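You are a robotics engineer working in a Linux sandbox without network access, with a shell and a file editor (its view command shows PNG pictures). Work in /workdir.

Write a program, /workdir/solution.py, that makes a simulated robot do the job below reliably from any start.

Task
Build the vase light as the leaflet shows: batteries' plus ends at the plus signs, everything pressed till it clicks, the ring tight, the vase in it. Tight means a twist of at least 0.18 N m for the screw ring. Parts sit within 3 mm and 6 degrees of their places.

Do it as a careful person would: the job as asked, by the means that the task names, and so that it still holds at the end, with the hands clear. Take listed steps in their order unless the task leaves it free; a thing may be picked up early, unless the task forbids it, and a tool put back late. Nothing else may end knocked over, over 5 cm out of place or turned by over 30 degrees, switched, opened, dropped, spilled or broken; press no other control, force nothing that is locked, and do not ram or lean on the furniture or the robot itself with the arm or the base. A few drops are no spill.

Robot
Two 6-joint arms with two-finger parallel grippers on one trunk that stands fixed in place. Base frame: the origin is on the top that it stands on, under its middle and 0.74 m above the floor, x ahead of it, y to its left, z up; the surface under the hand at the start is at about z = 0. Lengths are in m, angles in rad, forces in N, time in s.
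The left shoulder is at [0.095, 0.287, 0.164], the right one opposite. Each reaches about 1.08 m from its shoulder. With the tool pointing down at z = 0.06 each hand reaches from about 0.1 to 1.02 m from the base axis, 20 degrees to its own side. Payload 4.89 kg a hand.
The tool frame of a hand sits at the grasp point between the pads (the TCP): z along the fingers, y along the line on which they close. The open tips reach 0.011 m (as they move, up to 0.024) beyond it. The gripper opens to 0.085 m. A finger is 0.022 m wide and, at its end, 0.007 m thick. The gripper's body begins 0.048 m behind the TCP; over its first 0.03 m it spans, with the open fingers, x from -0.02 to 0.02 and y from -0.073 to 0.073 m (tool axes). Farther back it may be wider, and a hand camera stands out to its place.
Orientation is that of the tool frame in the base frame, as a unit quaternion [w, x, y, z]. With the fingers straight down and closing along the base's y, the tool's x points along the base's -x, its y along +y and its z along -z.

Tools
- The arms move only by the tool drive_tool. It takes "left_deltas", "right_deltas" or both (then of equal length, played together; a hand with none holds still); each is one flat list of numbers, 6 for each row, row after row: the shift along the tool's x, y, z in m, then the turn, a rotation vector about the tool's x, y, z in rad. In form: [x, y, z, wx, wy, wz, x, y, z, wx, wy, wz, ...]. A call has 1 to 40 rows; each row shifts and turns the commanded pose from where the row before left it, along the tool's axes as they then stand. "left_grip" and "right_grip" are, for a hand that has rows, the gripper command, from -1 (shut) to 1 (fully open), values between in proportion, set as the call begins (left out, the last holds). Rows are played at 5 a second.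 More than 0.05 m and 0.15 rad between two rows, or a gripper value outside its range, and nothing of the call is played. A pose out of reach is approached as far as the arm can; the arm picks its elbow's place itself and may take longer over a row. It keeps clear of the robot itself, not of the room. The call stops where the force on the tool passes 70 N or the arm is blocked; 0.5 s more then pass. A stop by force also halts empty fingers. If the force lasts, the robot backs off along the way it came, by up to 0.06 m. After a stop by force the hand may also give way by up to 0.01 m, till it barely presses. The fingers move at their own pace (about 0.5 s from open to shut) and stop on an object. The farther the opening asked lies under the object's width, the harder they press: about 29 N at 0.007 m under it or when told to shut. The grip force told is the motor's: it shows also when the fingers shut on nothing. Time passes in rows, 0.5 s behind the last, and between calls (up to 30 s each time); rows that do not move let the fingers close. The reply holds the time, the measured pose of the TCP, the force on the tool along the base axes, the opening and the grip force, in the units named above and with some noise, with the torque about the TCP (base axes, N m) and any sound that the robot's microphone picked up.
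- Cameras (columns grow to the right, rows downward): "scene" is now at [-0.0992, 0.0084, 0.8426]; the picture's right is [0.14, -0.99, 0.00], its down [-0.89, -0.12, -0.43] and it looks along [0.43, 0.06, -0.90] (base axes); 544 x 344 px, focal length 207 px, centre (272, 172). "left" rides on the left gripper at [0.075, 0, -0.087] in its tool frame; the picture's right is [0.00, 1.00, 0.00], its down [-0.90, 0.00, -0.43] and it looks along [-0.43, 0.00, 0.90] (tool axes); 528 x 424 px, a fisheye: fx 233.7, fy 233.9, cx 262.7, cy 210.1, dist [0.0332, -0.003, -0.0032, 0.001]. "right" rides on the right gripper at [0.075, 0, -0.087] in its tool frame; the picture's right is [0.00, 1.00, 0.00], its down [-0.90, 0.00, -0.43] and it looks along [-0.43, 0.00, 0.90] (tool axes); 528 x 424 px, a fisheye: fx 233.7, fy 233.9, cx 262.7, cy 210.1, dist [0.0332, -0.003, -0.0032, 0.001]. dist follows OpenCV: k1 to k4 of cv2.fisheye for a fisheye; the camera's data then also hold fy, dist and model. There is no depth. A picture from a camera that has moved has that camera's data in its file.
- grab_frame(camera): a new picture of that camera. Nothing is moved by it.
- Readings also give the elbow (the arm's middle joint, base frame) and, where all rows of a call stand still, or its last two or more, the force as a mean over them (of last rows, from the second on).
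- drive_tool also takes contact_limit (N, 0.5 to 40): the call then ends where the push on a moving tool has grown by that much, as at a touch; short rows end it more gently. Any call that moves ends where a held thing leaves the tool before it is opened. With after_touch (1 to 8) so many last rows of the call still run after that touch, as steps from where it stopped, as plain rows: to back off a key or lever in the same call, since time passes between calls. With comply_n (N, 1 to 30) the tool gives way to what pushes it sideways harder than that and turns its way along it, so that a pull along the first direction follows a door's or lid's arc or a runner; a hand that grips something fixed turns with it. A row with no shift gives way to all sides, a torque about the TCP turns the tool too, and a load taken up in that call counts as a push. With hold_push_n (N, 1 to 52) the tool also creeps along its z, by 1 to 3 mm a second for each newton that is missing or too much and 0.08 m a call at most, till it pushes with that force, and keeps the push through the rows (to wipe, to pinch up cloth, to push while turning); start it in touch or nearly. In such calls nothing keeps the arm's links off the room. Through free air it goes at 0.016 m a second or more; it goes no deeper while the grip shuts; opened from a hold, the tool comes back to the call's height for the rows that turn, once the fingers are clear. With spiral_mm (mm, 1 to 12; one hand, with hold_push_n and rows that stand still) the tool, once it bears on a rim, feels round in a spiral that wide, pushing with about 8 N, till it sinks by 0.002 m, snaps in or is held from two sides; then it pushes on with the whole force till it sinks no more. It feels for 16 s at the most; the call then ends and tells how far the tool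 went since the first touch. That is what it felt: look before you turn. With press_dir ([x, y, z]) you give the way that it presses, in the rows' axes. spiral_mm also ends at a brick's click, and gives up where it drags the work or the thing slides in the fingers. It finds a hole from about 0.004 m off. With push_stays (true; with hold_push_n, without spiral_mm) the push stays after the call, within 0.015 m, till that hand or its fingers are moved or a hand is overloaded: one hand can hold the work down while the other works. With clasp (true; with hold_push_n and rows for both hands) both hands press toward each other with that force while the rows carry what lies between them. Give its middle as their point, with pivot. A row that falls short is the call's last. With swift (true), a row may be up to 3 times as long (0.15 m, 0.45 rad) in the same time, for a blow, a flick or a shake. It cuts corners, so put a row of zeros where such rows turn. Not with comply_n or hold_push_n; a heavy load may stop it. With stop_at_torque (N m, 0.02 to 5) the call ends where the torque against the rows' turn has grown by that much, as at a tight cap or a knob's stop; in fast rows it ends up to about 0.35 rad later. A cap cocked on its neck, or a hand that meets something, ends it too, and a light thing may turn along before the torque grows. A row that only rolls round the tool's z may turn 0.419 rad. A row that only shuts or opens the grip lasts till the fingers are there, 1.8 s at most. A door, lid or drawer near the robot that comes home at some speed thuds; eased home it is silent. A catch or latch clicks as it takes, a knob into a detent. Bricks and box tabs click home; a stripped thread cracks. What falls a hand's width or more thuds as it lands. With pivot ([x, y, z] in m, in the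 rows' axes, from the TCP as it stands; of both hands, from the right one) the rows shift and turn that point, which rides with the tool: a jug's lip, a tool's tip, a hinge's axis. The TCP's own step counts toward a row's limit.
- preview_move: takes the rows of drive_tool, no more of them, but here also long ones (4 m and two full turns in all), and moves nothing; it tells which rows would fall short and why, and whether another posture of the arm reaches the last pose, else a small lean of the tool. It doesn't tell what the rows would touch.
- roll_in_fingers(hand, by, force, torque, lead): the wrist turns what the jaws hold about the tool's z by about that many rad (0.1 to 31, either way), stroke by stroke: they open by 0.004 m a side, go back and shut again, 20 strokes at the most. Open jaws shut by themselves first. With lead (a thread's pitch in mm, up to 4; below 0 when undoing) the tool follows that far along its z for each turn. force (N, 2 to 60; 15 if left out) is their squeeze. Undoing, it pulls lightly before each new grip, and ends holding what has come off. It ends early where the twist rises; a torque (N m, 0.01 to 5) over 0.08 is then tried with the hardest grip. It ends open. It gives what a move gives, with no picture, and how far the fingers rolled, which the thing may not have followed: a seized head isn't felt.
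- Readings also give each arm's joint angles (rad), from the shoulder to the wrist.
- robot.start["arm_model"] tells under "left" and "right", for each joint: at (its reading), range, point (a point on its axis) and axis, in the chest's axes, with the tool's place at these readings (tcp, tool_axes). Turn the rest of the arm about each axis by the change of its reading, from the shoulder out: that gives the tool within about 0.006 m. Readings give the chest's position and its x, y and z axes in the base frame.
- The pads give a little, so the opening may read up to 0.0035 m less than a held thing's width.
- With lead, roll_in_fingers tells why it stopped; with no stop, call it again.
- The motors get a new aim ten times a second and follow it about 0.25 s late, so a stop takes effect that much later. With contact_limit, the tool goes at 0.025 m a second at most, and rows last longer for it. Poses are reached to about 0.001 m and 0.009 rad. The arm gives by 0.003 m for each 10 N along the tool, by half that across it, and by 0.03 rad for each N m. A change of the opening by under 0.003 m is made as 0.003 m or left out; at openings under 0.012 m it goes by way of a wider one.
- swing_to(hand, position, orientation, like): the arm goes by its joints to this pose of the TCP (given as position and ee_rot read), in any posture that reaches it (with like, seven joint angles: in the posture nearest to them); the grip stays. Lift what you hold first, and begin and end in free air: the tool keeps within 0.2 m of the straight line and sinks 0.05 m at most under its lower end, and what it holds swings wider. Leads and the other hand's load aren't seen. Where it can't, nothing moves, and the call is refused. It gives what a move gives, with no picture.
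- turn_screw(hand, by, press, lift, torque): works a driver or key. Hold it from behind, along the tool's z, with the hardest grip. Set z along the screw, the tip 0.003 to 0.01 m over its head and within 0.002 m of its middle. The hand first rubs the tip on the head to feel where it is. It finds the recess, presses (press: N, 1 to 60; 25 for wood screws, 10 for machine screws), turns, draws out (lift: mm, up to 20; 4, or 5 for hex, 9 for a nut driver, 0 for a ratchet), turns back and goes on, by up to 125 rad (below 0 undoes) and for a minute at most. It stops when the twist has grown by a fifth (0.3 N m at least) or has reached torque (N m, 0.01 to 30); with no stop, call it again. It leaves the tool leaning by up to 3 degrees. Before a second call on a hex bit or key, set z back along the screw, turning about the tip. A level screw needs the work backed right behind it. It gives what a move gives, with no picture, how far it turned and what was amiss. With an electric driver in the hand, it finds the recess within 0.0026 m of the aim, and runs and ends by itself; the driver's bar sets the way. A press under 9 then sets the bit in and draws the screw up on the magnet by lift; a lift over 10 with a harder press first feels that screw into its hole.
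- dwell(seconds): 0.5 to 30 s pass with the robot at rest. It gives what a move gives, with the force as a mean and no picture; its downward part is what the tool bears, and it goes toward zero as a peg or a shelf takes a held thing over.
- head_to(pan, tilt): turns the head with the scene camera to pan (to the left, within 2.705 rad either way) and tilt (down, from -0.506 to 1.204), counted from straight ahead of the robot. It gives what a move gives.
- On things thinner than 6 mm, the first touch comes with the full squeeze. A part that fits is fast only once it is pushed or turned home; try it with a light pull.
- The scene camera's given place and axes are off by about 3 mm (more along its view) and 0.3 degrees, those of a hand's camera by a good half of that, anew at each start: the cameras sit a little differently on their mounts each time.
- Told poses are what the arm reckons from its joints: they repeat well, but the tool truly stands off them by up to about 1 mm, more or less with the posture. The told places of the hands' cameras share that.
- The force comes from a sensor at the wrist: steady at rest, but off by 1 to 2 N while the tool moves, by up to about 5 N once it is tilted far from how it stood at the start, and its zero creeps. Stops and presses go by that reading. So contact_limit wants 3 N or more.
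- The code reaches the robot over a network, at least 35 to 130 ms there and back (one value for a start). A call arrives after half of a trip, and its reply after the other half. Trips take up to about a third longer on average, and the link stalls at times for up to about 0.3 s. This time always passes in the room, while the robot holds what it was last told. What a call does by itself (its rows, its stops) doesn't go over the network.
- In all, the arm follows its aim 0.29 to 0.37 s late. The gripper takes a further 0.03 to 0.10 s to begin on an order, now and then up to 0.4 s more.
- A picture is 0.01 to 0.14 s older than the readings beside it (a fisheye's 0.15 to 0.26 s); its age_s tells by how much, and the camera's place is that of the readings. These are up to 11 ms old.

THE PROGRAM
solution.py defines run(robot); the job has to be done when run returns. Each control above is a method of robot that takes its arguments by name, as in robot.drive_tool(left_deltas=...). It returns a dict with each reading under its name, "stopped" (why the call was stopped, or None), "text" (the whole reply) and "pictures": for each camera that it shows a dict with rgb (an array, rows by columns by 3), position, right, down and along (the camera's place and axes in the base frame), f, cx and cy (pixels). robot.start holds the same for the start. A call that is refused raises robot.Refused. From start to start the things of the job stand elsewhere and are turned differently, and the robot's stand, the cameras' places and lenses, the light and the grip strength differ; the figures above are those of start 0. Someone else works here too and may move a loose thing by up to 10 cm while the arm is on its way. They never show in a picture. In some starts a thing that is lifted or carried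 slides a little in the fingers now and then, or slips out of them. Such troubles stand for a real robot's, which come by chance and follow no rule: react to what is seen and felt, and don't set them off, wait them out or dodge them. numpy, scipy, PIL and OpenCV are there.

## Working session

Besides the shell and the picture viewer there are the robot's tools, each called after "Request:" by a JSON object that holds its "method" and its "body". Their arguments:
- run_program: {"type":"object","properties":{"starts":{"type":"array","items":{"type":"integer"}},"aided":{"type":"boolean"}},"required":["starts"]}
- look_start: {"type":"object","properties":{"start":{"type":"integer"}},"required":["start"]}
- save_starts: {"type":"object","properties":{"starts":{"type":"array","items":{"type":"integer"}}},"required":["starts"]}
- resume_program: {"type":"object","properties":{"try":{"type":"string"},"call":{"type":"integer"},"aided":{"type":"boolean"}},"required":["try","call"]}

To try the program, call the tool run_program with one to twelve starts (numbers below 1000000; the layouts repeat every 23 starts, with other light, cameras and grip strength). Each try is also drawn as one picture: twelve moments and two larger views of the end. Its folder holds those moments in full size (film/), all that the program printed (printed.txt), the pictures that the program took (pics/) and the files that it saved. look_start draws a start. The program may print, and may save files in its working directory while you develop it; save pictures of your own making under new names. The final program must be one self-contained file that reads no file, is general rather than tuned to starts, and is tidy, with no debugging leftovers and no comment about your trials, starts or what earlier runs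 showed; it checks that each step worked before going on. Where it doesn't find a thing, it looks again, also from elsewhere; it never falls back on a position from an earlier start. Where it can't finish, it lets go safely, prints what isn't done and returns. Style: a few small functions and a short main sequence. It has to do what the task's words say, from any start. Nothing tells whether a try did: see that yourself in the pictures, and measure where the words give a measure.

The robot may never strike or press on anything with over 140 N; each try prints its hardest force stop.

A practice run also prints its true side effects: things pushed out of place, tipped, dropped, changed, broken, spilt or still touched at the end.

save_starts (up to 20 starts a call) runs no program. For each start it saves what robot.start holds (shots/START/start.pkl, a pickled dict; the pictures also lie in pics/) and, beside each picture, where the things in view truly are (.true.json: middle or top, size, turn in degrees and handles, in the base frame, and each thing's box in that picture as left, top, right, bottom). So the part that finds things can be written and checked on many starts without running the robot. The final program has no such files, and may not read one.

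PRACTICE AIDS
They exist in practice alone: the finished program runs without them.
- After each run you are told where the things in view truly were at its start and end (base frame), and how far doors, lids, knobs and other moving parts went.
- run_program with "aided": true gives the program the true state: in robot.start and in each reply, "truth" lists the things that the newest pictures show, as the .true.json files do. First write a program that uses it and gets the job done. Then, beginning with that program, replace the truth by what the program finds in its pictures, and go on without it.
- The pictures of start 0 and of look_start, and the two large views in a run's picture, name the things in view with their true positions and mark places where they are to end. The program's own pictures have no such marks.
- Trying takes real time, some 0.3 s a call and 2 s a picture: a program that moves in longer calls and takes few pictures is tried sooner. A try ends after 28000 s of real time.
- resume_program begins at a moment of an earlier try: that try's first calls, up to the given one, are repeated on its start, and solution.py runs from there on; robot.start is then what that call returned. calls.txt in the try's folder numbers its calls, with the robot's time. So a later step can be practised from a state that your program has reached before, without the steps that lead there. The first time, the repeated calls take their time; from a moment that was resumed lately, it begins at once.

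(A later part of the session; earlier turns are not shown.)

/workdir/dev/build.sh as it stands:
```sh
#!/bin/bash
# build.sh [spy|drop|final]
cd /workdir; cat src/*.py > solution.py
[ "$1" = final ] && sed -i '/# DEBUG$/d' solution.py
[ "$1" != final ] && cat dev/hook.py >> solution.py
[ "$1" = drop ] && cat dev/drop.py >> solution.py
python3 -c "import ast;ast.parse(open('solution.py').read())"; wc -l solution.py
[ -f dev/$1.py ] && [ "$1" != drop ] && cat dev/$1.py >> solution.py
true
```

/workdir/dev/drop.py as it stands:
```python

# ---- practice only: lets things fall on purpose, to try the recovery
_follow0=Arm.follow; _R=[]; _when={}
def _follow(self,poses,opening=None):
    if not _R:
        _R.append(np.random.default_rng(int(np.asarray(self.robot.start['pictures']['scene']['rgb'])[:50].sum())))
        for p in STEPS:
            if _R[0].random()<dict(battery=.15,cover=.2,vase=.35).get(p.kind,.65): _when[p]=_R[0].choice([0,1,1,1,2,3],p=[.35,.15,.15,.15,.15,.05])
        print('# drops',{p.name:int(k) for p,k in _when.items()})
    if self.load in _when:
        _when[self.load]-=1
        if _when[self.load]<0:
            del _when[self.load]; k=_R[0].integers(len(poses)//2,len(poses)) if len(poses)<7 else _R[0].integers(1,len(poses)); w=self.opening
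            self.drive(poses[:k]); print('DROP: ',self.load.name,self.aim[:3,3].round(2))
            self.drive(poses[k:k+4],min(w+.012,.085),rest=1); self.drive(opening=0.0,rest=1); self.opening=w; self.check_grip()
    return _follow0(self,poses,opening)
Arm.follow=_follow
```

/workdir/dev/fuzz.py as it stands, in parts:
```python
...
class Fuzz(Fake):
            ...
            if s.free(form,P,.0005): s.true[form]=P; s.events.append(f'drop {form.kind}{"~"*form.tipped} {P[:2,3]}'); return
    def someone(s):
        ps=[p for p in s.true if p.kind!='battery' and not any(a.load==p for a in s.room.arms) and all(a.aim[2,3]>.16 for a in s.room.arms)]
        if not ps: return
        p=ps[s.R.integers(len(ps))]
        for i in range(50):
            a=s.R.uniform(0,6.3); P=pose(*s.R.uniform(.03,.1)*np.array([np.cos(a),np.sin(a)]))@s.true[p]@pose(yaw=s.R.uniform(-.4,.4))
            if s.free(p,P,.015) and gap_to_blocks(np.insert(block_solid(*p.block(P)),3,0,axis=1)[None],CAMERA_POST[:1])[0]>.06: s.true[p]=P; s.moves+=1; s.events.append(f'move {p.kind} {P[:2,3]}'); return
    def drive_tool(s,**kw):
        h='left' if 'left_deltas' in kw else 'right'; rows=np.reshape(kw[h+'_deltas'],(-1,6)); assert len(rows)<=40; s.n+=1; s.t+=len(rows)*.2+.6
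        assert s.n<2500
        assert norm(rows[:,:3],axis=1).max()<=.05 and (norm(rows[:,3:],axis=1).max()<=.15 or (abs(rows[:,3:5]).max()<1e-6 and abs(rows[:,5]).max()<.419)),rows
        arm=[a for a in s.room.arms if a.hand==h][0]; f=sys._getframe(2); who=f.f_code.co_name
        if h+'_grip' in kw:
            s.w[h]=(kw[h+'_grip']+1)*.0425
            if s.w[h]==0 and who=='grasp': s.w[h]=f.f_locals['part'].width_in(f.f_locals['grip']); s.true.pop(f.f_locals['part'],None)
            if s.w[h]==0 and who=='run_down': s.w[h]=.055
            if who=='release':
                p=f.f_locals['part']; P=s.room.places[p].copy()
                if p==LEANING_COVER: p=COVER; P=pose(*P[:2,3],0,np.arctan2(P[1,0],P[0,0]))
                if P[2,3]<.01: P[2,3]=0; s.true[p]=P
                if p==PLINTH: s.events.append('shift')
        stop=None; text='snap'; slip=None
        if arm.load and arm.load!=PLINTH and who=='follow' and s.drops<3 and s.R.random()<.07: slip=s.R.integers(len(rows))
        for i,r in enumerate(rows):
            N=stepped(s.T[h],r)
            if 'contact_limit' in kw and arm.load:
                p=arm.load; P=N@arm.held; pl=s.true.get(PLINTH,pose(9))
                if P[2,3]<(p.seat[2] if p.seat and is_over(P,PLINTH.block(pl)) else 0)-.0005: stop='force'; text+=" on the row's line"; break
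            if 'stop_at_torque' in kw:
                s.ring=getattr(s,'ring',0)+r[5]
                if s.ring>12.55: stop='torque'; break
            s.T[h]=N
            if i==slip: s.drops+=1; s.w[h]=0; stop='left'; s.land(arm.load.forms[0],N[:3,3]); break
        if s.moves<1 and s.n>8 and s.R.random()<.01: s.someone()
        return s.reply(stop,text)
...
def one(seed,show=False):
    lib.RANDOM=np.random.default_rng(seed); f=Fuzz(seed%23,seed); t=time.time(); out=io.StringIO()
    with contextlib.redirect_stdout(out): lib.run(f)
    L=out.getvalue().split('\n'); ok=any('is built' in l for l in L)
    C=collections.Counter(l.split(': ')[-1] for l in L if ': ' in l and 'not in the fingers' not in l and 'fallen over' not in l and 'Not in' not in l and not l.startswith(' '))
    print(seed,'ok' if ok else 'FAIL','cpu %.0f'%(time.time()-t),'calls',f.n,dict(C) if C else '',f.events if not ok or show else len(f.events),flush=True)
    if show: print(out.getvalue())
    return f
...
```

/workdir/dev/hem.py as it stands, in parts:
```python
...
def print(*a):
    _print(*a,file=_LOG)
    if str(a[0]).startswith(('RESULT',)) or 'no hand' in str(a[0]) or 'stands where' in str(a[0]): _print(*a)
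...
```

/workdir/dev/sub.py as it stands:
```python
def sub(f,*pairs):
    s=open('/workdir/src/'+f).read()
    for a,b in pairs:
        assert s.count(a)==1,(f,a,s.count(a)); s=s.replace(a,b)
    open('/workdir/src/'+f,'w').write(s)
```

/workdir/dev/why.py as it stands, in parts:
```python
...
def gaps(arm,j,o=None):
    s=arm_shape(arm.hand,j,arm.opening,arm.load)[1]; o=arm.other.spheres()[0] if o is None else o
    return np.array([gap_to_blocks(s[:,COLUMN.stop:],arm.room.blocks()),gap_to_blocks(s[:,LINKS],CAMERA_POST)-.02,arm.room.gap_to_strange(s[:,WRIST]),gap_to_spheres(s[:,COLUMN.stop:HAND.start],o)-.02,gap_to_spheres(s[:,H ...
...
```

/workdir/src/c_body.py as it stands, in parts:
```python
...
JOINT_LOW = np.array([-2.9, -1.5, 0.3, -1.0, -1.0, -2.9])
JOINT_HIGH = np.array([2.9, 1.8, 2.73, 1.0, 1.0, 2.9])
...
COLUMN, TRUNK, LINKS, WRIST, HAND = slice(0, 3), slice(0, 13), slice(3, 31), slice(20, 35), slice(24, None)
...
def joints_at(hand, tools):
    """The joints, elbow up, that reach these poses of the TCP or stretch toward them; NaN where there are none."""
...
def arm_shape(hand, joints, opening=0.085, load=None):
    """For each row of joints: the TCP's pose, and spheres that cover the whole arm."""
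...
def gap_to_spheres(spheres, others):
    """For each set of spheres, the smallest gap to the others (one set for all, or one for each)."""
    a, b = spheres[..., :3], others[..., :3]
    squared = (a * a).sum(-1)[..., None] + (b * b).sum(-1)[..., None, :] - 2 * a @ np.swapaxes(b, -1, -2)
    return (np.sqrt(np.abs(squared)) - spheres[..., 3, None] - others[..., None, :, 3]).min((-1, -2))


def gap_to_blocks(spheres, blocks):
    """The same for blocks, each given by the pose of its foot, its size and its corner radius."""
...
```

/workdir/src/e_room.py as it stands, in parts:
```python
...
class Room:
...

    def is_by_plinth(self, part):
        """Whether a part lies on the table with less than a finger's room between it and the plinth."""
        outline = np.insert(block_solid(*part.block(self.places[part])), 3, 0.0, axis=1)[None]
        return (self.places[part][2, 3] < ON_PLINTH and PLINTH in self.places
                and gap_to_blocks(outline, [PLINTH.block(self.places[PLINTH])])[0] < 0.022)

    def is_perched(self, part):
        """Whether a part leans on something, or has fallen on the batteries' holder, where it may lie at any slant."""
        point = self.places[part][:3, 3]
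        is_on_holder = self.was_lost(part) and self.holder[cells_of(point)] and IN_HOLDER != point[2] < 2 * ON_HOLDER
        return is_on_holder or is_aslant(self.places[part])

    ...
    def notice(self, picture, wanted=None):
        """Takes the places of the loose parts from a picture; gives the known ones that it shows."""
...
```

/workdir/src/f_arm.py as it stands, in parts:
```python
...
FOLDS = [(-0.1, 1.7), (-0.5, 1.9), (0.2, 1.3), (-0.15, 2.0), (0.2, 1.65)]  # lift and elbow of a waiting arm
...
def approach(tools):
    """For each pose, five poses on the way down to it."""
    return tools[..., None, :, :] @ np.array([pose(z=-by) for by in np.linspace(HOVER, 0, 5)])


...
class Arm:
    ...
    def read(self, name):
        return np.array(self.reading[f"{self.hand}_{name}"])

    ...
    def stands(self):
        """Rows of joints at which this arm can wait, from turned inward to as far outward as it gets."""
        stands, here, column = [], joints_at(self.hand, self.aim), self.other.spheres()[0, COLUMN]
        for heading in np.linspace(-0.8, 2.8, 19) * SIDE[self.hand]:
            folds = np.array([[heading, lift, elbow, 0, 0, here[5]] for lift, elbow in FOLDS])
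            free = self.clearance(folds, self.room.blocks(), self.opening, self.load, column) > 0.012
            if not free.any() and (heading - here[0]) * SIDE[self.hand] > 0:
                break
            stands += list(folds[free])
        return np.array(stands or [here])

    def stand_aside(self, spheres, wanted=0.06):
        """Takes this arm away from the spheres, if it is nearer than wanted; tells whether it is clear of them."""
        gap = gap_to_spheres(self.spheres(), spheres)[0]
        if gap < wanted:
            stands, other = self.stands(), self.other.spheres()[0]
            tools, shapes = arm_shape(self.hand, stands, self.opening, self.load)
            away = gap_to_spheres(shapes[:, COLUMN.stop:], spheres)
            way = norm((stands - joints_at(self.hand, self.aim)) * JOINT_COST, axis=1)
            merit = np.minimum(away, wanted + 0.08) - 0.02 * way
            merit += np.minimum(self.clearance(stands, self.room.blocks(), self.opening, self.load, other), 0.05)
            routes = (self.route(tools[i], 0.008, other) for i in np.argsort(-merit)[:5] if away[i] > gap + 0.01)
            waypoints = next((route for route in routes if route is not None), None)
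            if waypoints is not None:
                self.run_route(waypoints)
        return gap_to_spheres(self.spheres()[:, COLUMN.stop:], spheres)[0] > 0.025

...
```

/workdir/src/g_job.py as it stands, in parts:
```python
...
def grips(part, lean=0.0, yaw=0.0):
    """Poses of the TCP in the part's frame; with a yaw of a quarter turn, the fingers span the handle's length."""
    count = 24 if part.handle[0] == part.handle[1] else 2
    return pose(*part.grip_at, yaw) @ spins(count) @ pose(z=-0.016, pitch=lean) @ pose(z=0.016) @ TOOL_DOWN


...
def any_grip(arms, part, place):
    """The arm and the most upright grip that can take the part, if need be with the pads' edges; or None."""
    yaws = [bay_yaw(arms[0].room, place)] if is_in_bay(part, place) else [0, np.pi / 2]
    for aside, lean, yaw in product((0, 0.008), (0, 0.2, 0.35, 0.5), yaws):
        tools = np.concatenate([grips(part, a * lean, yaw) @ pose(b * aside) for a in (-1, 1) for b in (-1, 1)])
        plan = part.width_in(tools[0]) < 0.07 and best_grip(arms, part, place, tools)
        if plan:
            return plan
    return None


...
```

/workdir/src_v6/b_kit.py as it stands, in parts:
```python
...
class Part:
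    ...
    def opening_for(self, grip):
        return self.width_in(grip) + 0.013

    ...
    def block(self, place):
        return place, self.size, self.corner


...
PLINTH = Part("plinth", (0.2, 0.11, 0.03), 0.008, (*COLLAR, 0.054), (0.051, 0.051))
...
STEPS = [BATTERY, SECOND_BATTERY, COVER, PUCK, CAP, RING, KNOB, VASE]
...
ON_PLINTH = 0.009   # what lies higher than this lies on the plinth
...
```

View /tmp/a.png

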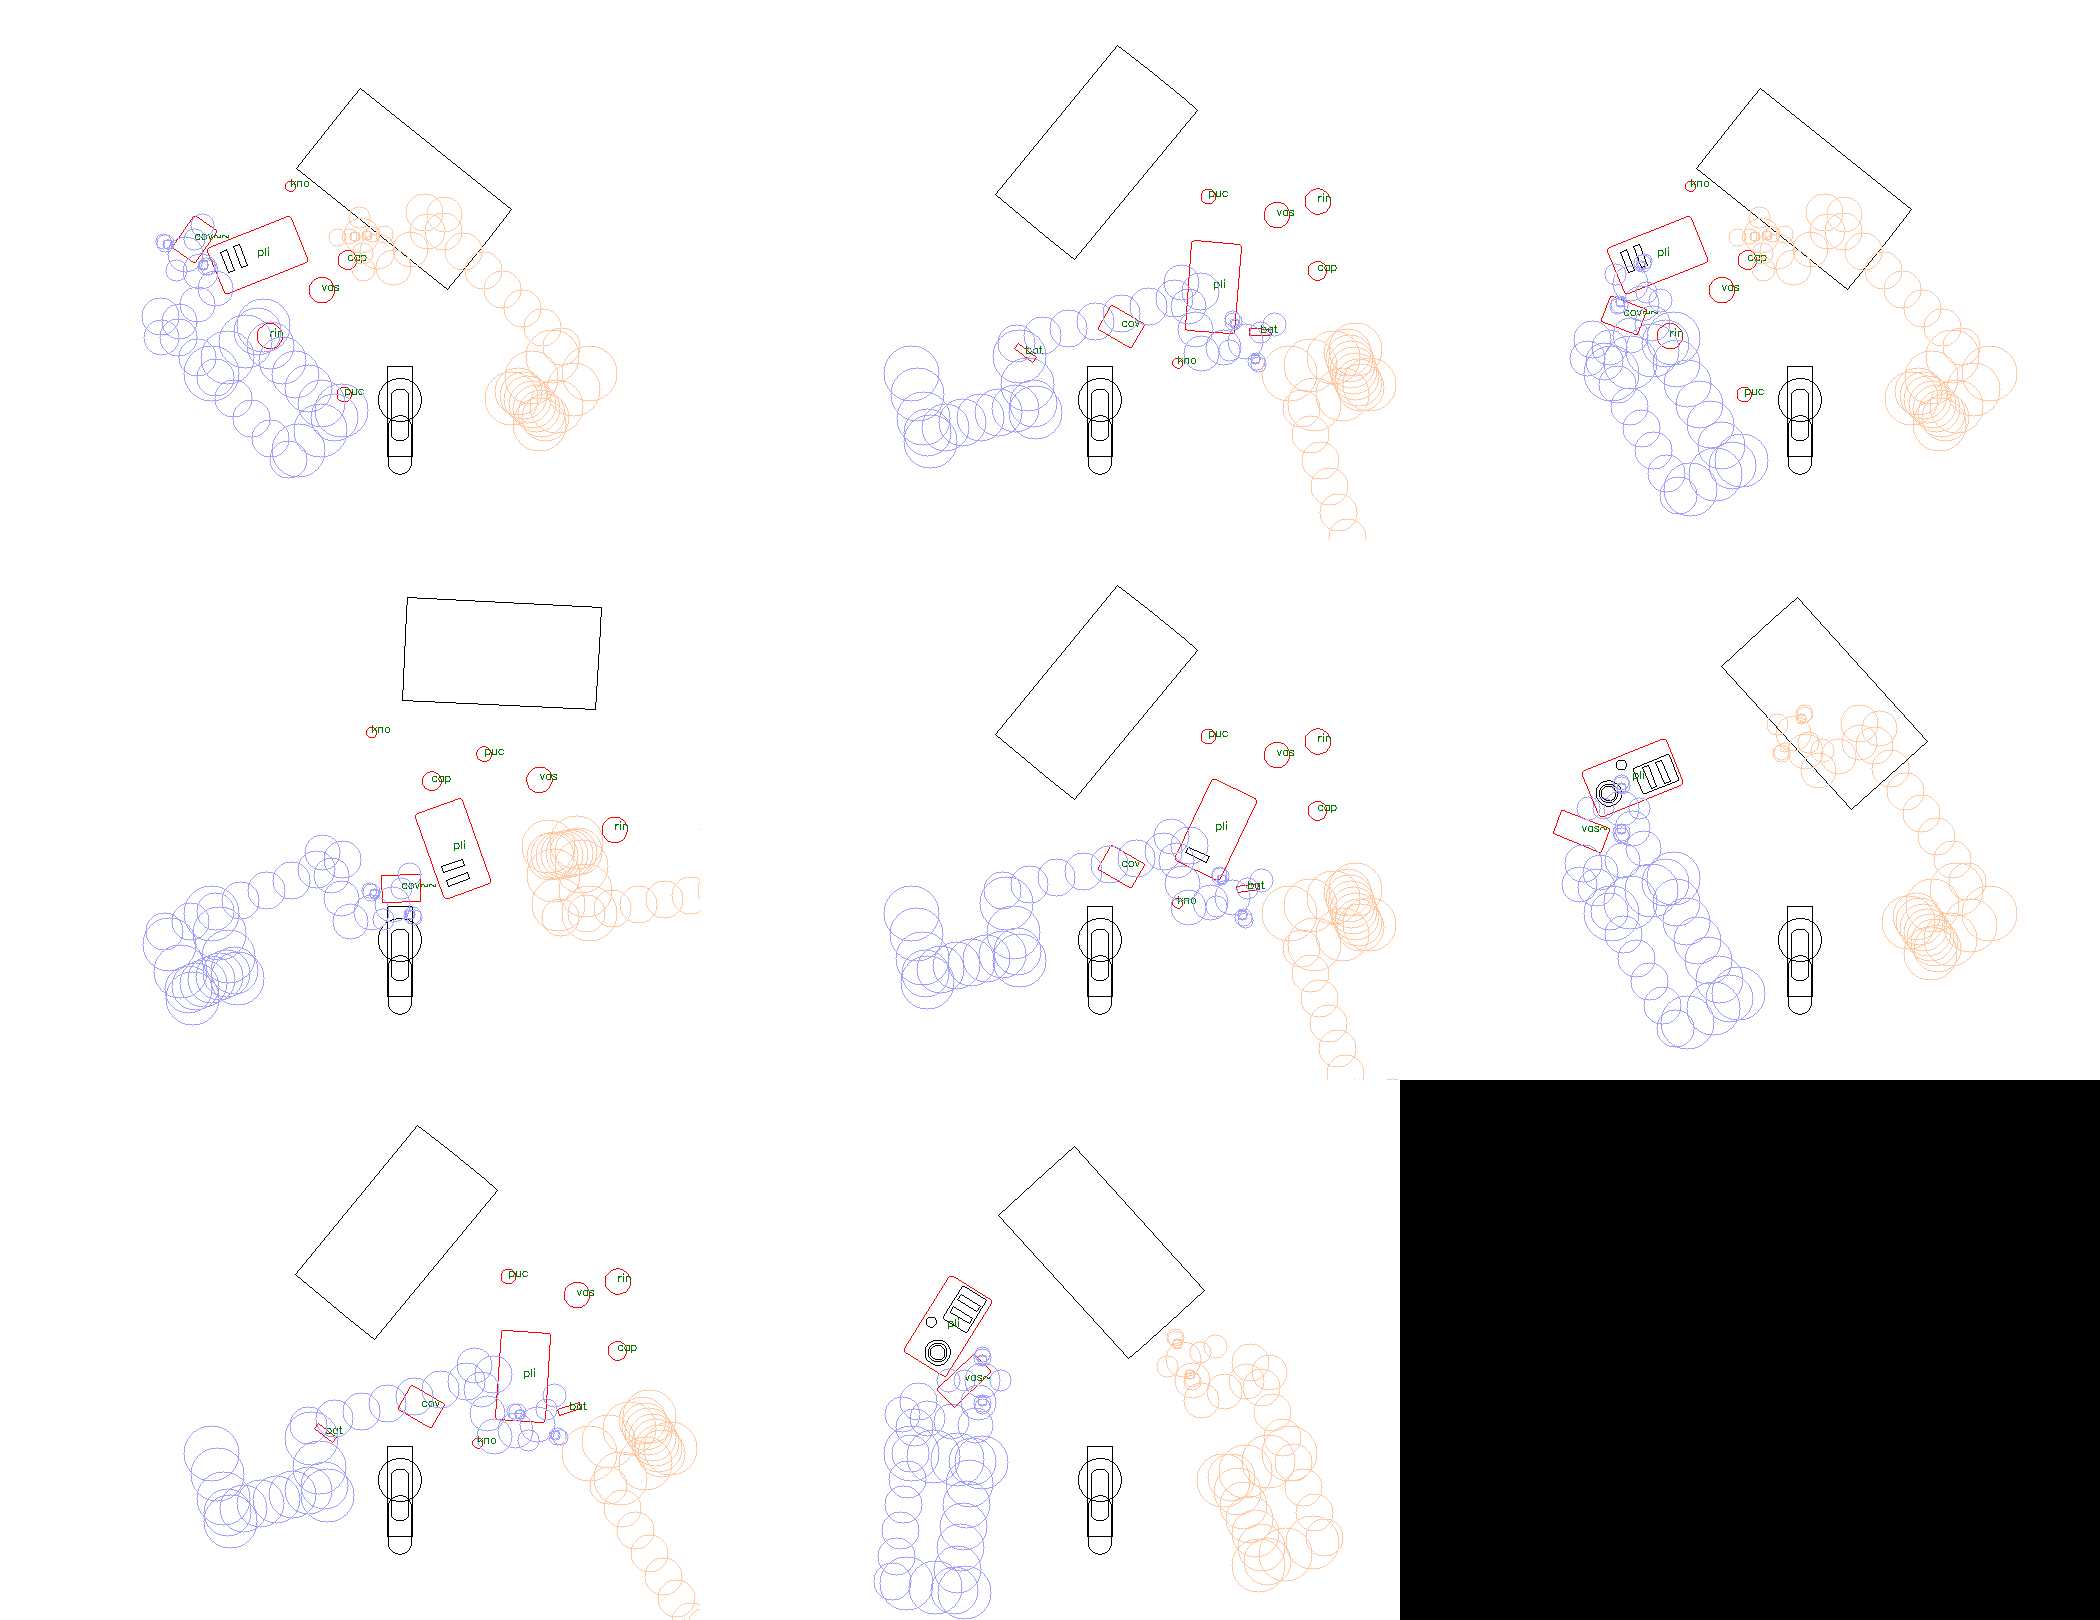

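```bash
cd /workdir/dev; export OMP_NUM_THREADS=1 OPENBLAS_NUM_THREADS=1; cat /tmp/z1.txt /tmp/z2.txt | wc -l; grep -h FAIL /tmp/z1.txt /tmp/z2.txt | cut -c1-250 | grep -vE "^(72|81|112|136|241|242|256|285|311|314|321) "; pkill -f fuzz.py; python3 - <<'E'
from sub import sub
s=open('/workdir/src/e_room.py').read()
a=s.index('    def is_by_plinth'); b=s.index('    def is_perched')
sub('e_room.py',(s[a:b],'''    def is_by_plinth(self, part):
        """Whether a part lies on the table so near to the plinth that this may be in the fingers' way."""
        point = self.places[part][:3, 3]
        ball = np.array([[[*point, norm(part.size[:2]) / 2 + 0.02]]])
        return point[2] < ON_PLINTH and PLINTH in self.places and gap_to_blocks(ball, [PLINTH.block(self.places[PLINTH])])[0] < 0

'''))
sub('f_arm.py',('''            merit = np.minimum(away, wanted + 0.08) - 0.02 * way
''','''            merit = np.minimum(away, wanted + 0.08) - 0.02 * way + (away > 0.04)
'''))
sub('g_job.py',('(0, 0.2, 0.35, 0.5), yaws','(0, 0.2, 0.35, 0.5, 0.7), yaws'))
E
cd ..; for s in 20 81 112 241; do python3 dev/fuzz.py $s $((s+1)); done | cut -c1-250 & for s in 242 285 311 314 321; do python3 dev/fuzz.py $s $((s+1)); done | cut -c1-250; wait
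```

```text
230
242 FAIL cpu 6 calls 128 {'no hand gets at the second battery': 10} ['drop battery [ 0.134 -0.2  ]', 'drop battery [ 0.198 -0.1  ]', 'drop battery [ 0.115 -0.329]', 'shift']
285 ok cpu 14 calls 241  3
311 FAIL cpu 4 calls 39 {'no hand gets at the first battery': 11} ['drop battery [ 0.158 -0.376]']
314 ok cpu 17 calls 237 {'no hand gets at the vase': 1, 'the right arm finds no free way': 2} 5
321 FAIL cpu 25 calls 116 {'the right arm finds no free way': 12} ['drop battery [ 0.248 -0.139]', 'drop battery [ 0.176 -0.111]', 'drop battery [ 0.244 -0.158]']
20 ok cpu 48 calls 282 {'no hand gets at the battery cover': 1} 5
81 FAIL cpu 5 calls 50 {'no hand gets at the first battery': 11} ['drop battery [ 0.15  -0.357]', 'shift']
112 FAIL cpu 6 calls 81 {'no hand gets at the battery cover': 5} ['drop cover~~ [0.188 0.391]', 'shift']
241 ok cpu 9 calls 275  3
```

```bash
cd /workdir; export OMP_NUM_THREADS=1 OPENBLAS_NUM_THREADS=1; cat > /tmp/t.py <<'E'
import sys; sys.path.insert(0,'/workdir/dev'); sys.argv=sys.argv[:1]
exec(open('/workdir/dev/why.py').read())
try: one(321)
except KeyboardInterrupt: pass
self,tools=LAST; L=self.other
spheres=arm_shape(self.hand,joints_at(self.hand,np.array(tools)),self.opening,self.load)[1][:,COLUMN.stop:].reshape(-1,4)
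st=L.stands(); T,S=arm_shape(L.hand,st,L.opening,L.load); away=gap_to_spheres(S[:,COLUMN.stop:],spheres)
print(gap_to_spheres(L.spheres(),spheres)); print(np.c_[st[:,:3],away,gaps(L,st)][-14:])
for seed in (81,242,311):
    f=one(seed); room=f.room; p=[p for p in f.true if p.kind=='battery' and f.true[p][2,3]==0][0]; P=f.true[p]; room.notice(None)
    for arm in room.arms:
      for lean in (0,.35,.7):
        best=None
        for yaw in (0,np.pi/2):
          for g in np.concatenate([grips(p,a*lean,yaw) for a in (-1,1)]):
            j=joints_at(arm.hand,approach(P@g)); arm.opening=p.opening_for(g); room.places.pop(p,None)
            G=np.c_[gaps(arm,np.nan_to_num(j),arm.other.retreat),np.nan_to_num(np.minimum(j-JOINT_LOW,JOINT_HIGH-j),nan=-9).min(1)*.1].min(0)
            if best is None or G.min()>best.min(): best=G
        print(arm.hand,lean,best)
E
python3 /tmp/t.py 2>&1 | grep -v "^goal\|^  at" | cut -c1-200
```

```text
[-0.022]
[[ 0.6    0.2    1.3   -0.078  0.08   0.199  0.354  0.571  1.042  0.259]
 [ 0.6   -0.15   2.    -0.078  0.085  0.199  0.222  0.571  0.872  0.224]
 [ 0.6    0.2    1.65  -0.078  0.085  0.199  0.218  0.571  0.99   0.259]
 [ 0.8   -0.1    1.7   -0.075  0.085  0.225  0.321  0.595  0.988  0.256]
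 [ 0.8   -0.5    1.9   -0.071  0.085  0.092  0.35   0.533  0.855  0.222]
 [ 0.8   -0.15   2.    -0.071  0.085  0.225  0.222  0.595  0.925  0.224]
 [ 0.8    0.2    1.65  -0.071  0.017  0.225  0.218  0.595  1.053  0.259]
 [ 1.    -0.1    1.7   -0.091  0.038  0.254  0.321  0.622  1.035  0.256]
 [ 1.    -0.5    1.9   -0.072  0.085  0.12   0.35   0.534  0.895  0.222]
 [ 1.    -0.15   2.    -0.085  0.069  0.254  0.222  0.622  0.971  0.224]
 [ 1.2   -0.5    1.9   -0.082  0.09   0.133  0.35   0.548  0.931  0.222]
 [ 1.4   -0.5    1.9   -0.078  0.08   0.147  0.35   0.575  0.959  0.222]
 [ 1.6   -0.5    1.9   -0.062  0.04   0.172  0.35   0.589  0.97   0.222]
 [ 1.8   -0.5    1.9   -0.03   0.013  0.2    0.35   0.604  0.962  0.222]]
81 FAIL cpu 4 calls 50 {'no hand gets at the first battery': 11} ['drop battery [ 0.15  -0.357]', 'shift']
left 0 [ 0.01  -0.01   0.016  0.148 -0.044  0.259  0.069]
left 0.35 [ 0.02   0.014  0.039  0.212 -0.016  0.259  0.054]
left 0.7 [-0.006  0.019  0.012  0.26  -0.012  0.222  0.034]
right 0 [ 0.079  0.249  0.68   0.477  0.738  0.063 -0.9  ]
right 0.35 [ 0.04   0.151  0.044  0.389  0.39  -0.042 -0.018]
right 0.7 [-0.006  0.138  0.04   0.419  0.271 -0.012 -0.005]
242 FAIL cpu 6 calls 128 {'no hand gets at the second battery': 10} ['drop battery [ 0.134 -0.2  ]', 'drop battery [ 0.198 -0.1  ]', 'drop battery [ 0.115 -0.329]', 'shift']
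left 0 [ 0.019 -0.001  0.016  0.143 -0.046  0.259  0.084]
left 0.35 [ 0.028  0.022  0.022  0.195 -0.012  0.256  0.065]
left 0.7 [ 0.012  0.004  0.03   0.252 -0.011  0.204  0.031]
right 0 [ 0.075  0.192  0.68   0.421  0.693  0.061 -0.9  ]
right 0.35 [ 0.028  0.161  0.022  0.41   0.319 -0.038 -0.016]
right 0.7 [ 0.012  0.06   0.069  0.38   0.23  -0.011 -0.001]
311 FAIL cpu 4 calls 39 {'no hand gets at the first battery': 11} ['drop battery [ 0.158 -0.376]']
left 0 [ 0.004 -0.016  0.016  0.143 -0.057  0.259  0.06 ]
left 0.35 [ 0.003  0.017  0.039  0.217 -0.008  0.259  0.065]
left 0.7 [ 0.     0.051  0.037  0.279 -0.004  0.259  0.032]
right 0 [ 0.077  0.277  0.68   0.504  0.758  0.067 -0.9  ]
right 0.35 [ 0.003  0.064  0.039  0.34   0.465 -0.038 -0.011]
right 0.7 [-0.005  0.155  0.037  0.389  0.483 -0.001  0.002]
```

```bash
cd /workdir/dev; export OMP_NUM_THREADS=1 OPENBLAS_NUM_THREADS=1; python3 - <<'E'
from sub import sub
sub('f_arm.py',('''            folds = np.array([[heading, lift, elbow, 0, 0, here[5]] for lift, elbow in FOLDS])
''','''            folds = np.array([[heading, *fold, 0, 0, roll] for fold in FOLDS for roll in (-1.6, 0, 1.6, here[5])])
'''))
sub('e_room.py',('''        point = self.places[part][:3, 3]
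        ball = np.array([[[*point, norm(part.size[:2]) / 2 + 0.02]]])
        return point[2] < ON_PLINTH and PLINTH in self.places and gap_to_blocks(ball, [PLINTH.block(self.places[PLINTH])])[0] < 0
''','''        if PLINTH not in self.places or self.places[part][2, 3] > ON_PLINTH:
            return False
        ball = np.append(self.places[part][:3, 3], norm(part.size[:2]) / 2 + 0.02)
        return gap_to_blocks(ball[None, None], [PLINTH.block(self.places[PLINTH])])[0] < 0
'''))
s=open('fuzz.py').read()
s=s.replace("    def someone(s):\n        ps=[p for p in s.true if p.kind!='battery' and not any(a.load==p for a in s.room.arms) and all(a.aim[2,3]>.16 for a in s.room.arms)]",
"    def someone(s):\n        ps=[p for p in s.true if p.kind!='battery' and p==STEPS[len(s.room.fitted)] and sys._getframe(4).f_code.co_name=='run_route']")
s=s.replace("s.moves<1 and s.n>8 and s.R.random()<.01","s.moves<2 and s.n>8 and s.R.random()<.2")
open('fuzz.py','w').write(s)
E
cd ..; python3 dev/fuzz.py 321 322 | cut -c1-250;  python3 dev/fuzz.py show 3 | head -1 | cut -c1-350; bash dev/allfake.sh
```

```text
321 ok cpu 5 calls 191  5
3 ok cpu 3 calls 189  ['drop battery [0.476 0.307]', 'move cover [0.302 0.424]', 'move knob [0.317 0.538]']
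0 cpu 2 t 287  l:bat l:bat l:cov l:puc l:cap l:rin r:kno r:vas []
1 cpu 4 t 300  l:bat l:bat l:cov l:puc l:cap r:rin/0.2 r:rin r:kno r:vas []
2 cpu 11 t 341  r:bat r:bat r:cov r:puc l:cap/0.5 l:cap l:rin l:kno l:vas []
3 cpu 2 t 296  l:bat l:bat l:cov/0.2 l:cov l:puc l:cap l:rin l:kno l:vas []
4 cpu 3 t 307  r:bat r:bat l:cov/0.5 r:cov r:puc r:cap r:rin r:kno r:vas []
5 cpu 7 t 360  l:bat r:bat l:bat l:cov/0.2 l:cov r:puc r:cap r:rin l:kno/0.2 l:kno l:vas []
6 cpu 34 t 427  r:pli (0.04,2) l:bat l:bat r:bat l:cov/0.4 l:cov r:puc r:cap/0.4 r:cap r:rin l:kno r:kno r:vas []
7 cpu 19 t 435  r:pli (0.03,-41) l:bat r:bat l:bat r:bat l:cov r:cov r:puc r:cap r:rin l:kno l:vas []
8 cpu 6 t 318  r:bat r:bat r:cov l:puc l:cap l:rin r:kno r:vas []
9 cpu 12 t 361  l:bat l:bat l:cov r:puc l:puc l:cap r:rin l:rin l:kno l:vas []
10 cpu 4 t 370  l:bat l:bat l:cov l:puc r:cap/0.2 r:cap r:rin/0.2 r:rin l:kno/0.2 l:kno l:vas []
11 cpu 5 t 338  r:bat r:bat l:cov/0.3 l:cov l:puc l:cap l:rin/0.2 l:rin l:kno l:vas []
12 cpu 4 t 410  l:bat/0.2 l:bat/0.2 l:bat/0.2 l:bat l:bat/0.2 l:bat l:cov l:puc r:cap/0.2 r:cap r:rin l:kno r:vas []
13 cpu 2 t 276  l:bat l:bat l:cov r:puc r:cap r:rin l:kno r:vas []
14 cpu 8 t 285  l:bat l:bat r:cov r:puc r:cap r:rin l:kno l:vas []
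15 cpu 2 t 297  l:bat l:bat l:cov r:puc l:cap r:rin l:kno l:vas []
16 cpu 8 t 311  l:bat l:bat l:cov l:puc l:cap/0.2 r:cap r:rin r:kno r:vas []
17 cpu 26 t 319  l:pli (0.03,5) l:bat l:bat l:cov r:puc r:cap r:rin l:kno r:kno r:vas []
18 cpu 26 t 426  l:bat r:bat l:bat r:bat l:cov r:cov r:puc r:cap r:rin l:kno r:kno r:vas []
19 cpu 7 t 333  l:bat l:bat r:cov r:puc r:cap l:rin r:kno r:vas []
20 cpu 6 t 394  l:bat l:bat r:bat l:bat l:cov l:puc l:cap r:rin/0.2 r:rin l:kno l:vas []
21 cpu 20 t 370  l:pli (0.03,0) l:bat l:bat l:cov r:puc l:puc l:cap r:rin/0.2 l:rin l:kno l:vas []
22 cpu 5 t 300  l:bat l:bat r:cov r:puc r:cap l:rin l:kno l:vas []
```

```bash
cd /workdir; export OMP_NUM_THREADS=1 OPENBLAS_NUM_THREADS=1; grep -E "grasp<|release<" runs/052_start334/log.txt | grep -v "settle\|feel\|move<" | cut -c1-120 | head -12; (timeout 2900 python3 dev/fuzz.py 1000 1300 > /tmp/z1.txt 2>&1 & timeout 2900 python3 dev/fuzz.py 1300 1600 > /tmp/z2.txt 2>&1; wait) > /dev/null 2>&1 &
sleep 570; cat /tmp/z1.txt /tmp/z2.txt | wc -l
```

```text
#16 t24 l grasp<take<fetch n1 [0.1022, 0.1631, 0.0371] F [-0.3, 1.4, 3.4] w 0.014 24.4
#23 t42 l release<set_down<fetch n1 [-0.0024, -0.187, 0.0289] F [0.1, 0.7, 0.3] w 0.0199 0.1
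#34 t62 l grasp<take<fetch n1 [-0.0002, -0.1848, 0.0287] F [-0.2, 0.0, 0.8] w 0.014 23.2
#46 t86 l release<finish<seat n1 [0.163, -0.2583, 0.038] F [-0.3, 0.8, 0.3] w 0.0196 0.0
#58 t106 l grasp<take<fetch n1 [0.0679, 0.1896, 0.037] F [-0.7, 0.4, 1.3] w 0.014 23.5
#64 t119 l release<set_down<fetch n1 [0.003, -0.1832, 0.0291] F [0.0, 0.8, 0.8] w 0.0199 0.1
#74 t133 l grasp<take<fetch n1 [0.0042, -0.1816, 0.0283] F [0.4, 0.8, 0.9] w 0.014 23.4
#87 t154 l release<finish<seat n1 [0.1942, -0.2597, 0.038] F [-0.8, 0.7, 0.8] w 0.0196 0.0
#98 t170 l grasp<take<fetch n1 [0.1634, -0.0467, 0.0324] F [-0.3, 0.7, 1.1] w 0.014 24.1
#114 t190 l grasp<take<fetch n1 [0.1632, -0.046, 0.0332] F [0.2, 0.4, 0.7] w 0.014 24.1
#124 t208 l release<finish<seat n1 [0.1786, -0.2586, 0.0604] F [0.1, -0.1, 0.2] w 0.026 0.1
#134 t224 l grasp<take<fetch n1 [0.452, -0.241, 0.0367] F [0.0, 0.2, 0.3] w 0.0316 23.8
62
```

```bash
sleep 575; cat /tmp/z1.txt /tmp/z2.txt | wc -l
```

```text
153
```

```bash
sleep 575; cat /tmp/z1.txt /tmp/z2.txt | wc -l
```

```text
242
```

```bash
sleep 575; cat /tmp/z1.txt /tmp/z2.txt | wc -l; grep -h FAIL /tmp/z1.txt /tmp/z2.txt | cut -c1-330
```

```text
295
1096 FAIL cpu 52 calls 109 {'no hand gets at the battery cover': 1, "the plinth stands where the hands can't work on it": 6} ['drop battery [0.374 0.234]', 'move cover [0.612 0.581]', 'drop cover~~ [0.481 0.283]', 'shift', 'move cover [0.577 0.324]', 'drop cover~~ [0.447 0.3  ]']
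1338 FAIL cpu 5 calls 104 {'no hand gets at the battery cover': 4} ['drop battery [ 0.243 -0.017]', 'drop cover~~ [0.2   0.362]', 'drop cover~~ [0.155 0.31 ]']
1397 FAIL cpu 2 calls 74 {'no hand gets at the battery cover': 5} ['shift', 'drop cover~~ [0.216 0.482]', 'shift']
```

```bash
pkill -f fuzz.py; cat /tmp/z1.txt /tmp/z2.txt | grep " ok " | grep "{" | cut -c1-200 | awk '{print}' | grep -v "^[0-9]* ok cpu [0-9]* calls [0-9]* {'no hand gets at the [a-z ]*': 1} [0-9]*$"; cat /tmp/z1.txt /tmp/z2.txt | awk '{print $4}' | sort -n | tail -3; cd /workdir; grep -n '.\{121,\}' src/*.py | grep -v DEBUG; rm -rf src_v6; cp -r src src_v6; bash dev/build.sh final; cp solution.py /tmp/final_v6.py; python3 -m pyflakes solution.py 2>&1 | head
```

```text
1000 ok cpu 91 calls 231 {'the left arm finds no free way': 1} 4
1043 ok cpu 14 calls 180 {'the left arm finds no free way': 1} 4
1049 ok cpu 7 calls 230 {'the left arm finds no free way': 2} 5
1070 ok cpu 8 calls 278 {'the right arm finds no free way': 1} 5
1127 ok cpu 219 calls 238 {'the right arm finds no free way': 3} 5
1129 ok cpu 90 calls 210 {'the right arm finds no free way': 1} 4
1321 ok cpu 91 calls 264 {'the right arm finds no free way': 1} 5
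1417 ok cpu 20 calls 295 {'the left arm finds no free way': 1} 5
1437 ok cpu 67 calls 239 {'the right arm finds no free way': 1} 5
91
91
219
1664 solution.py
python3.13: No module named pyflakes
```

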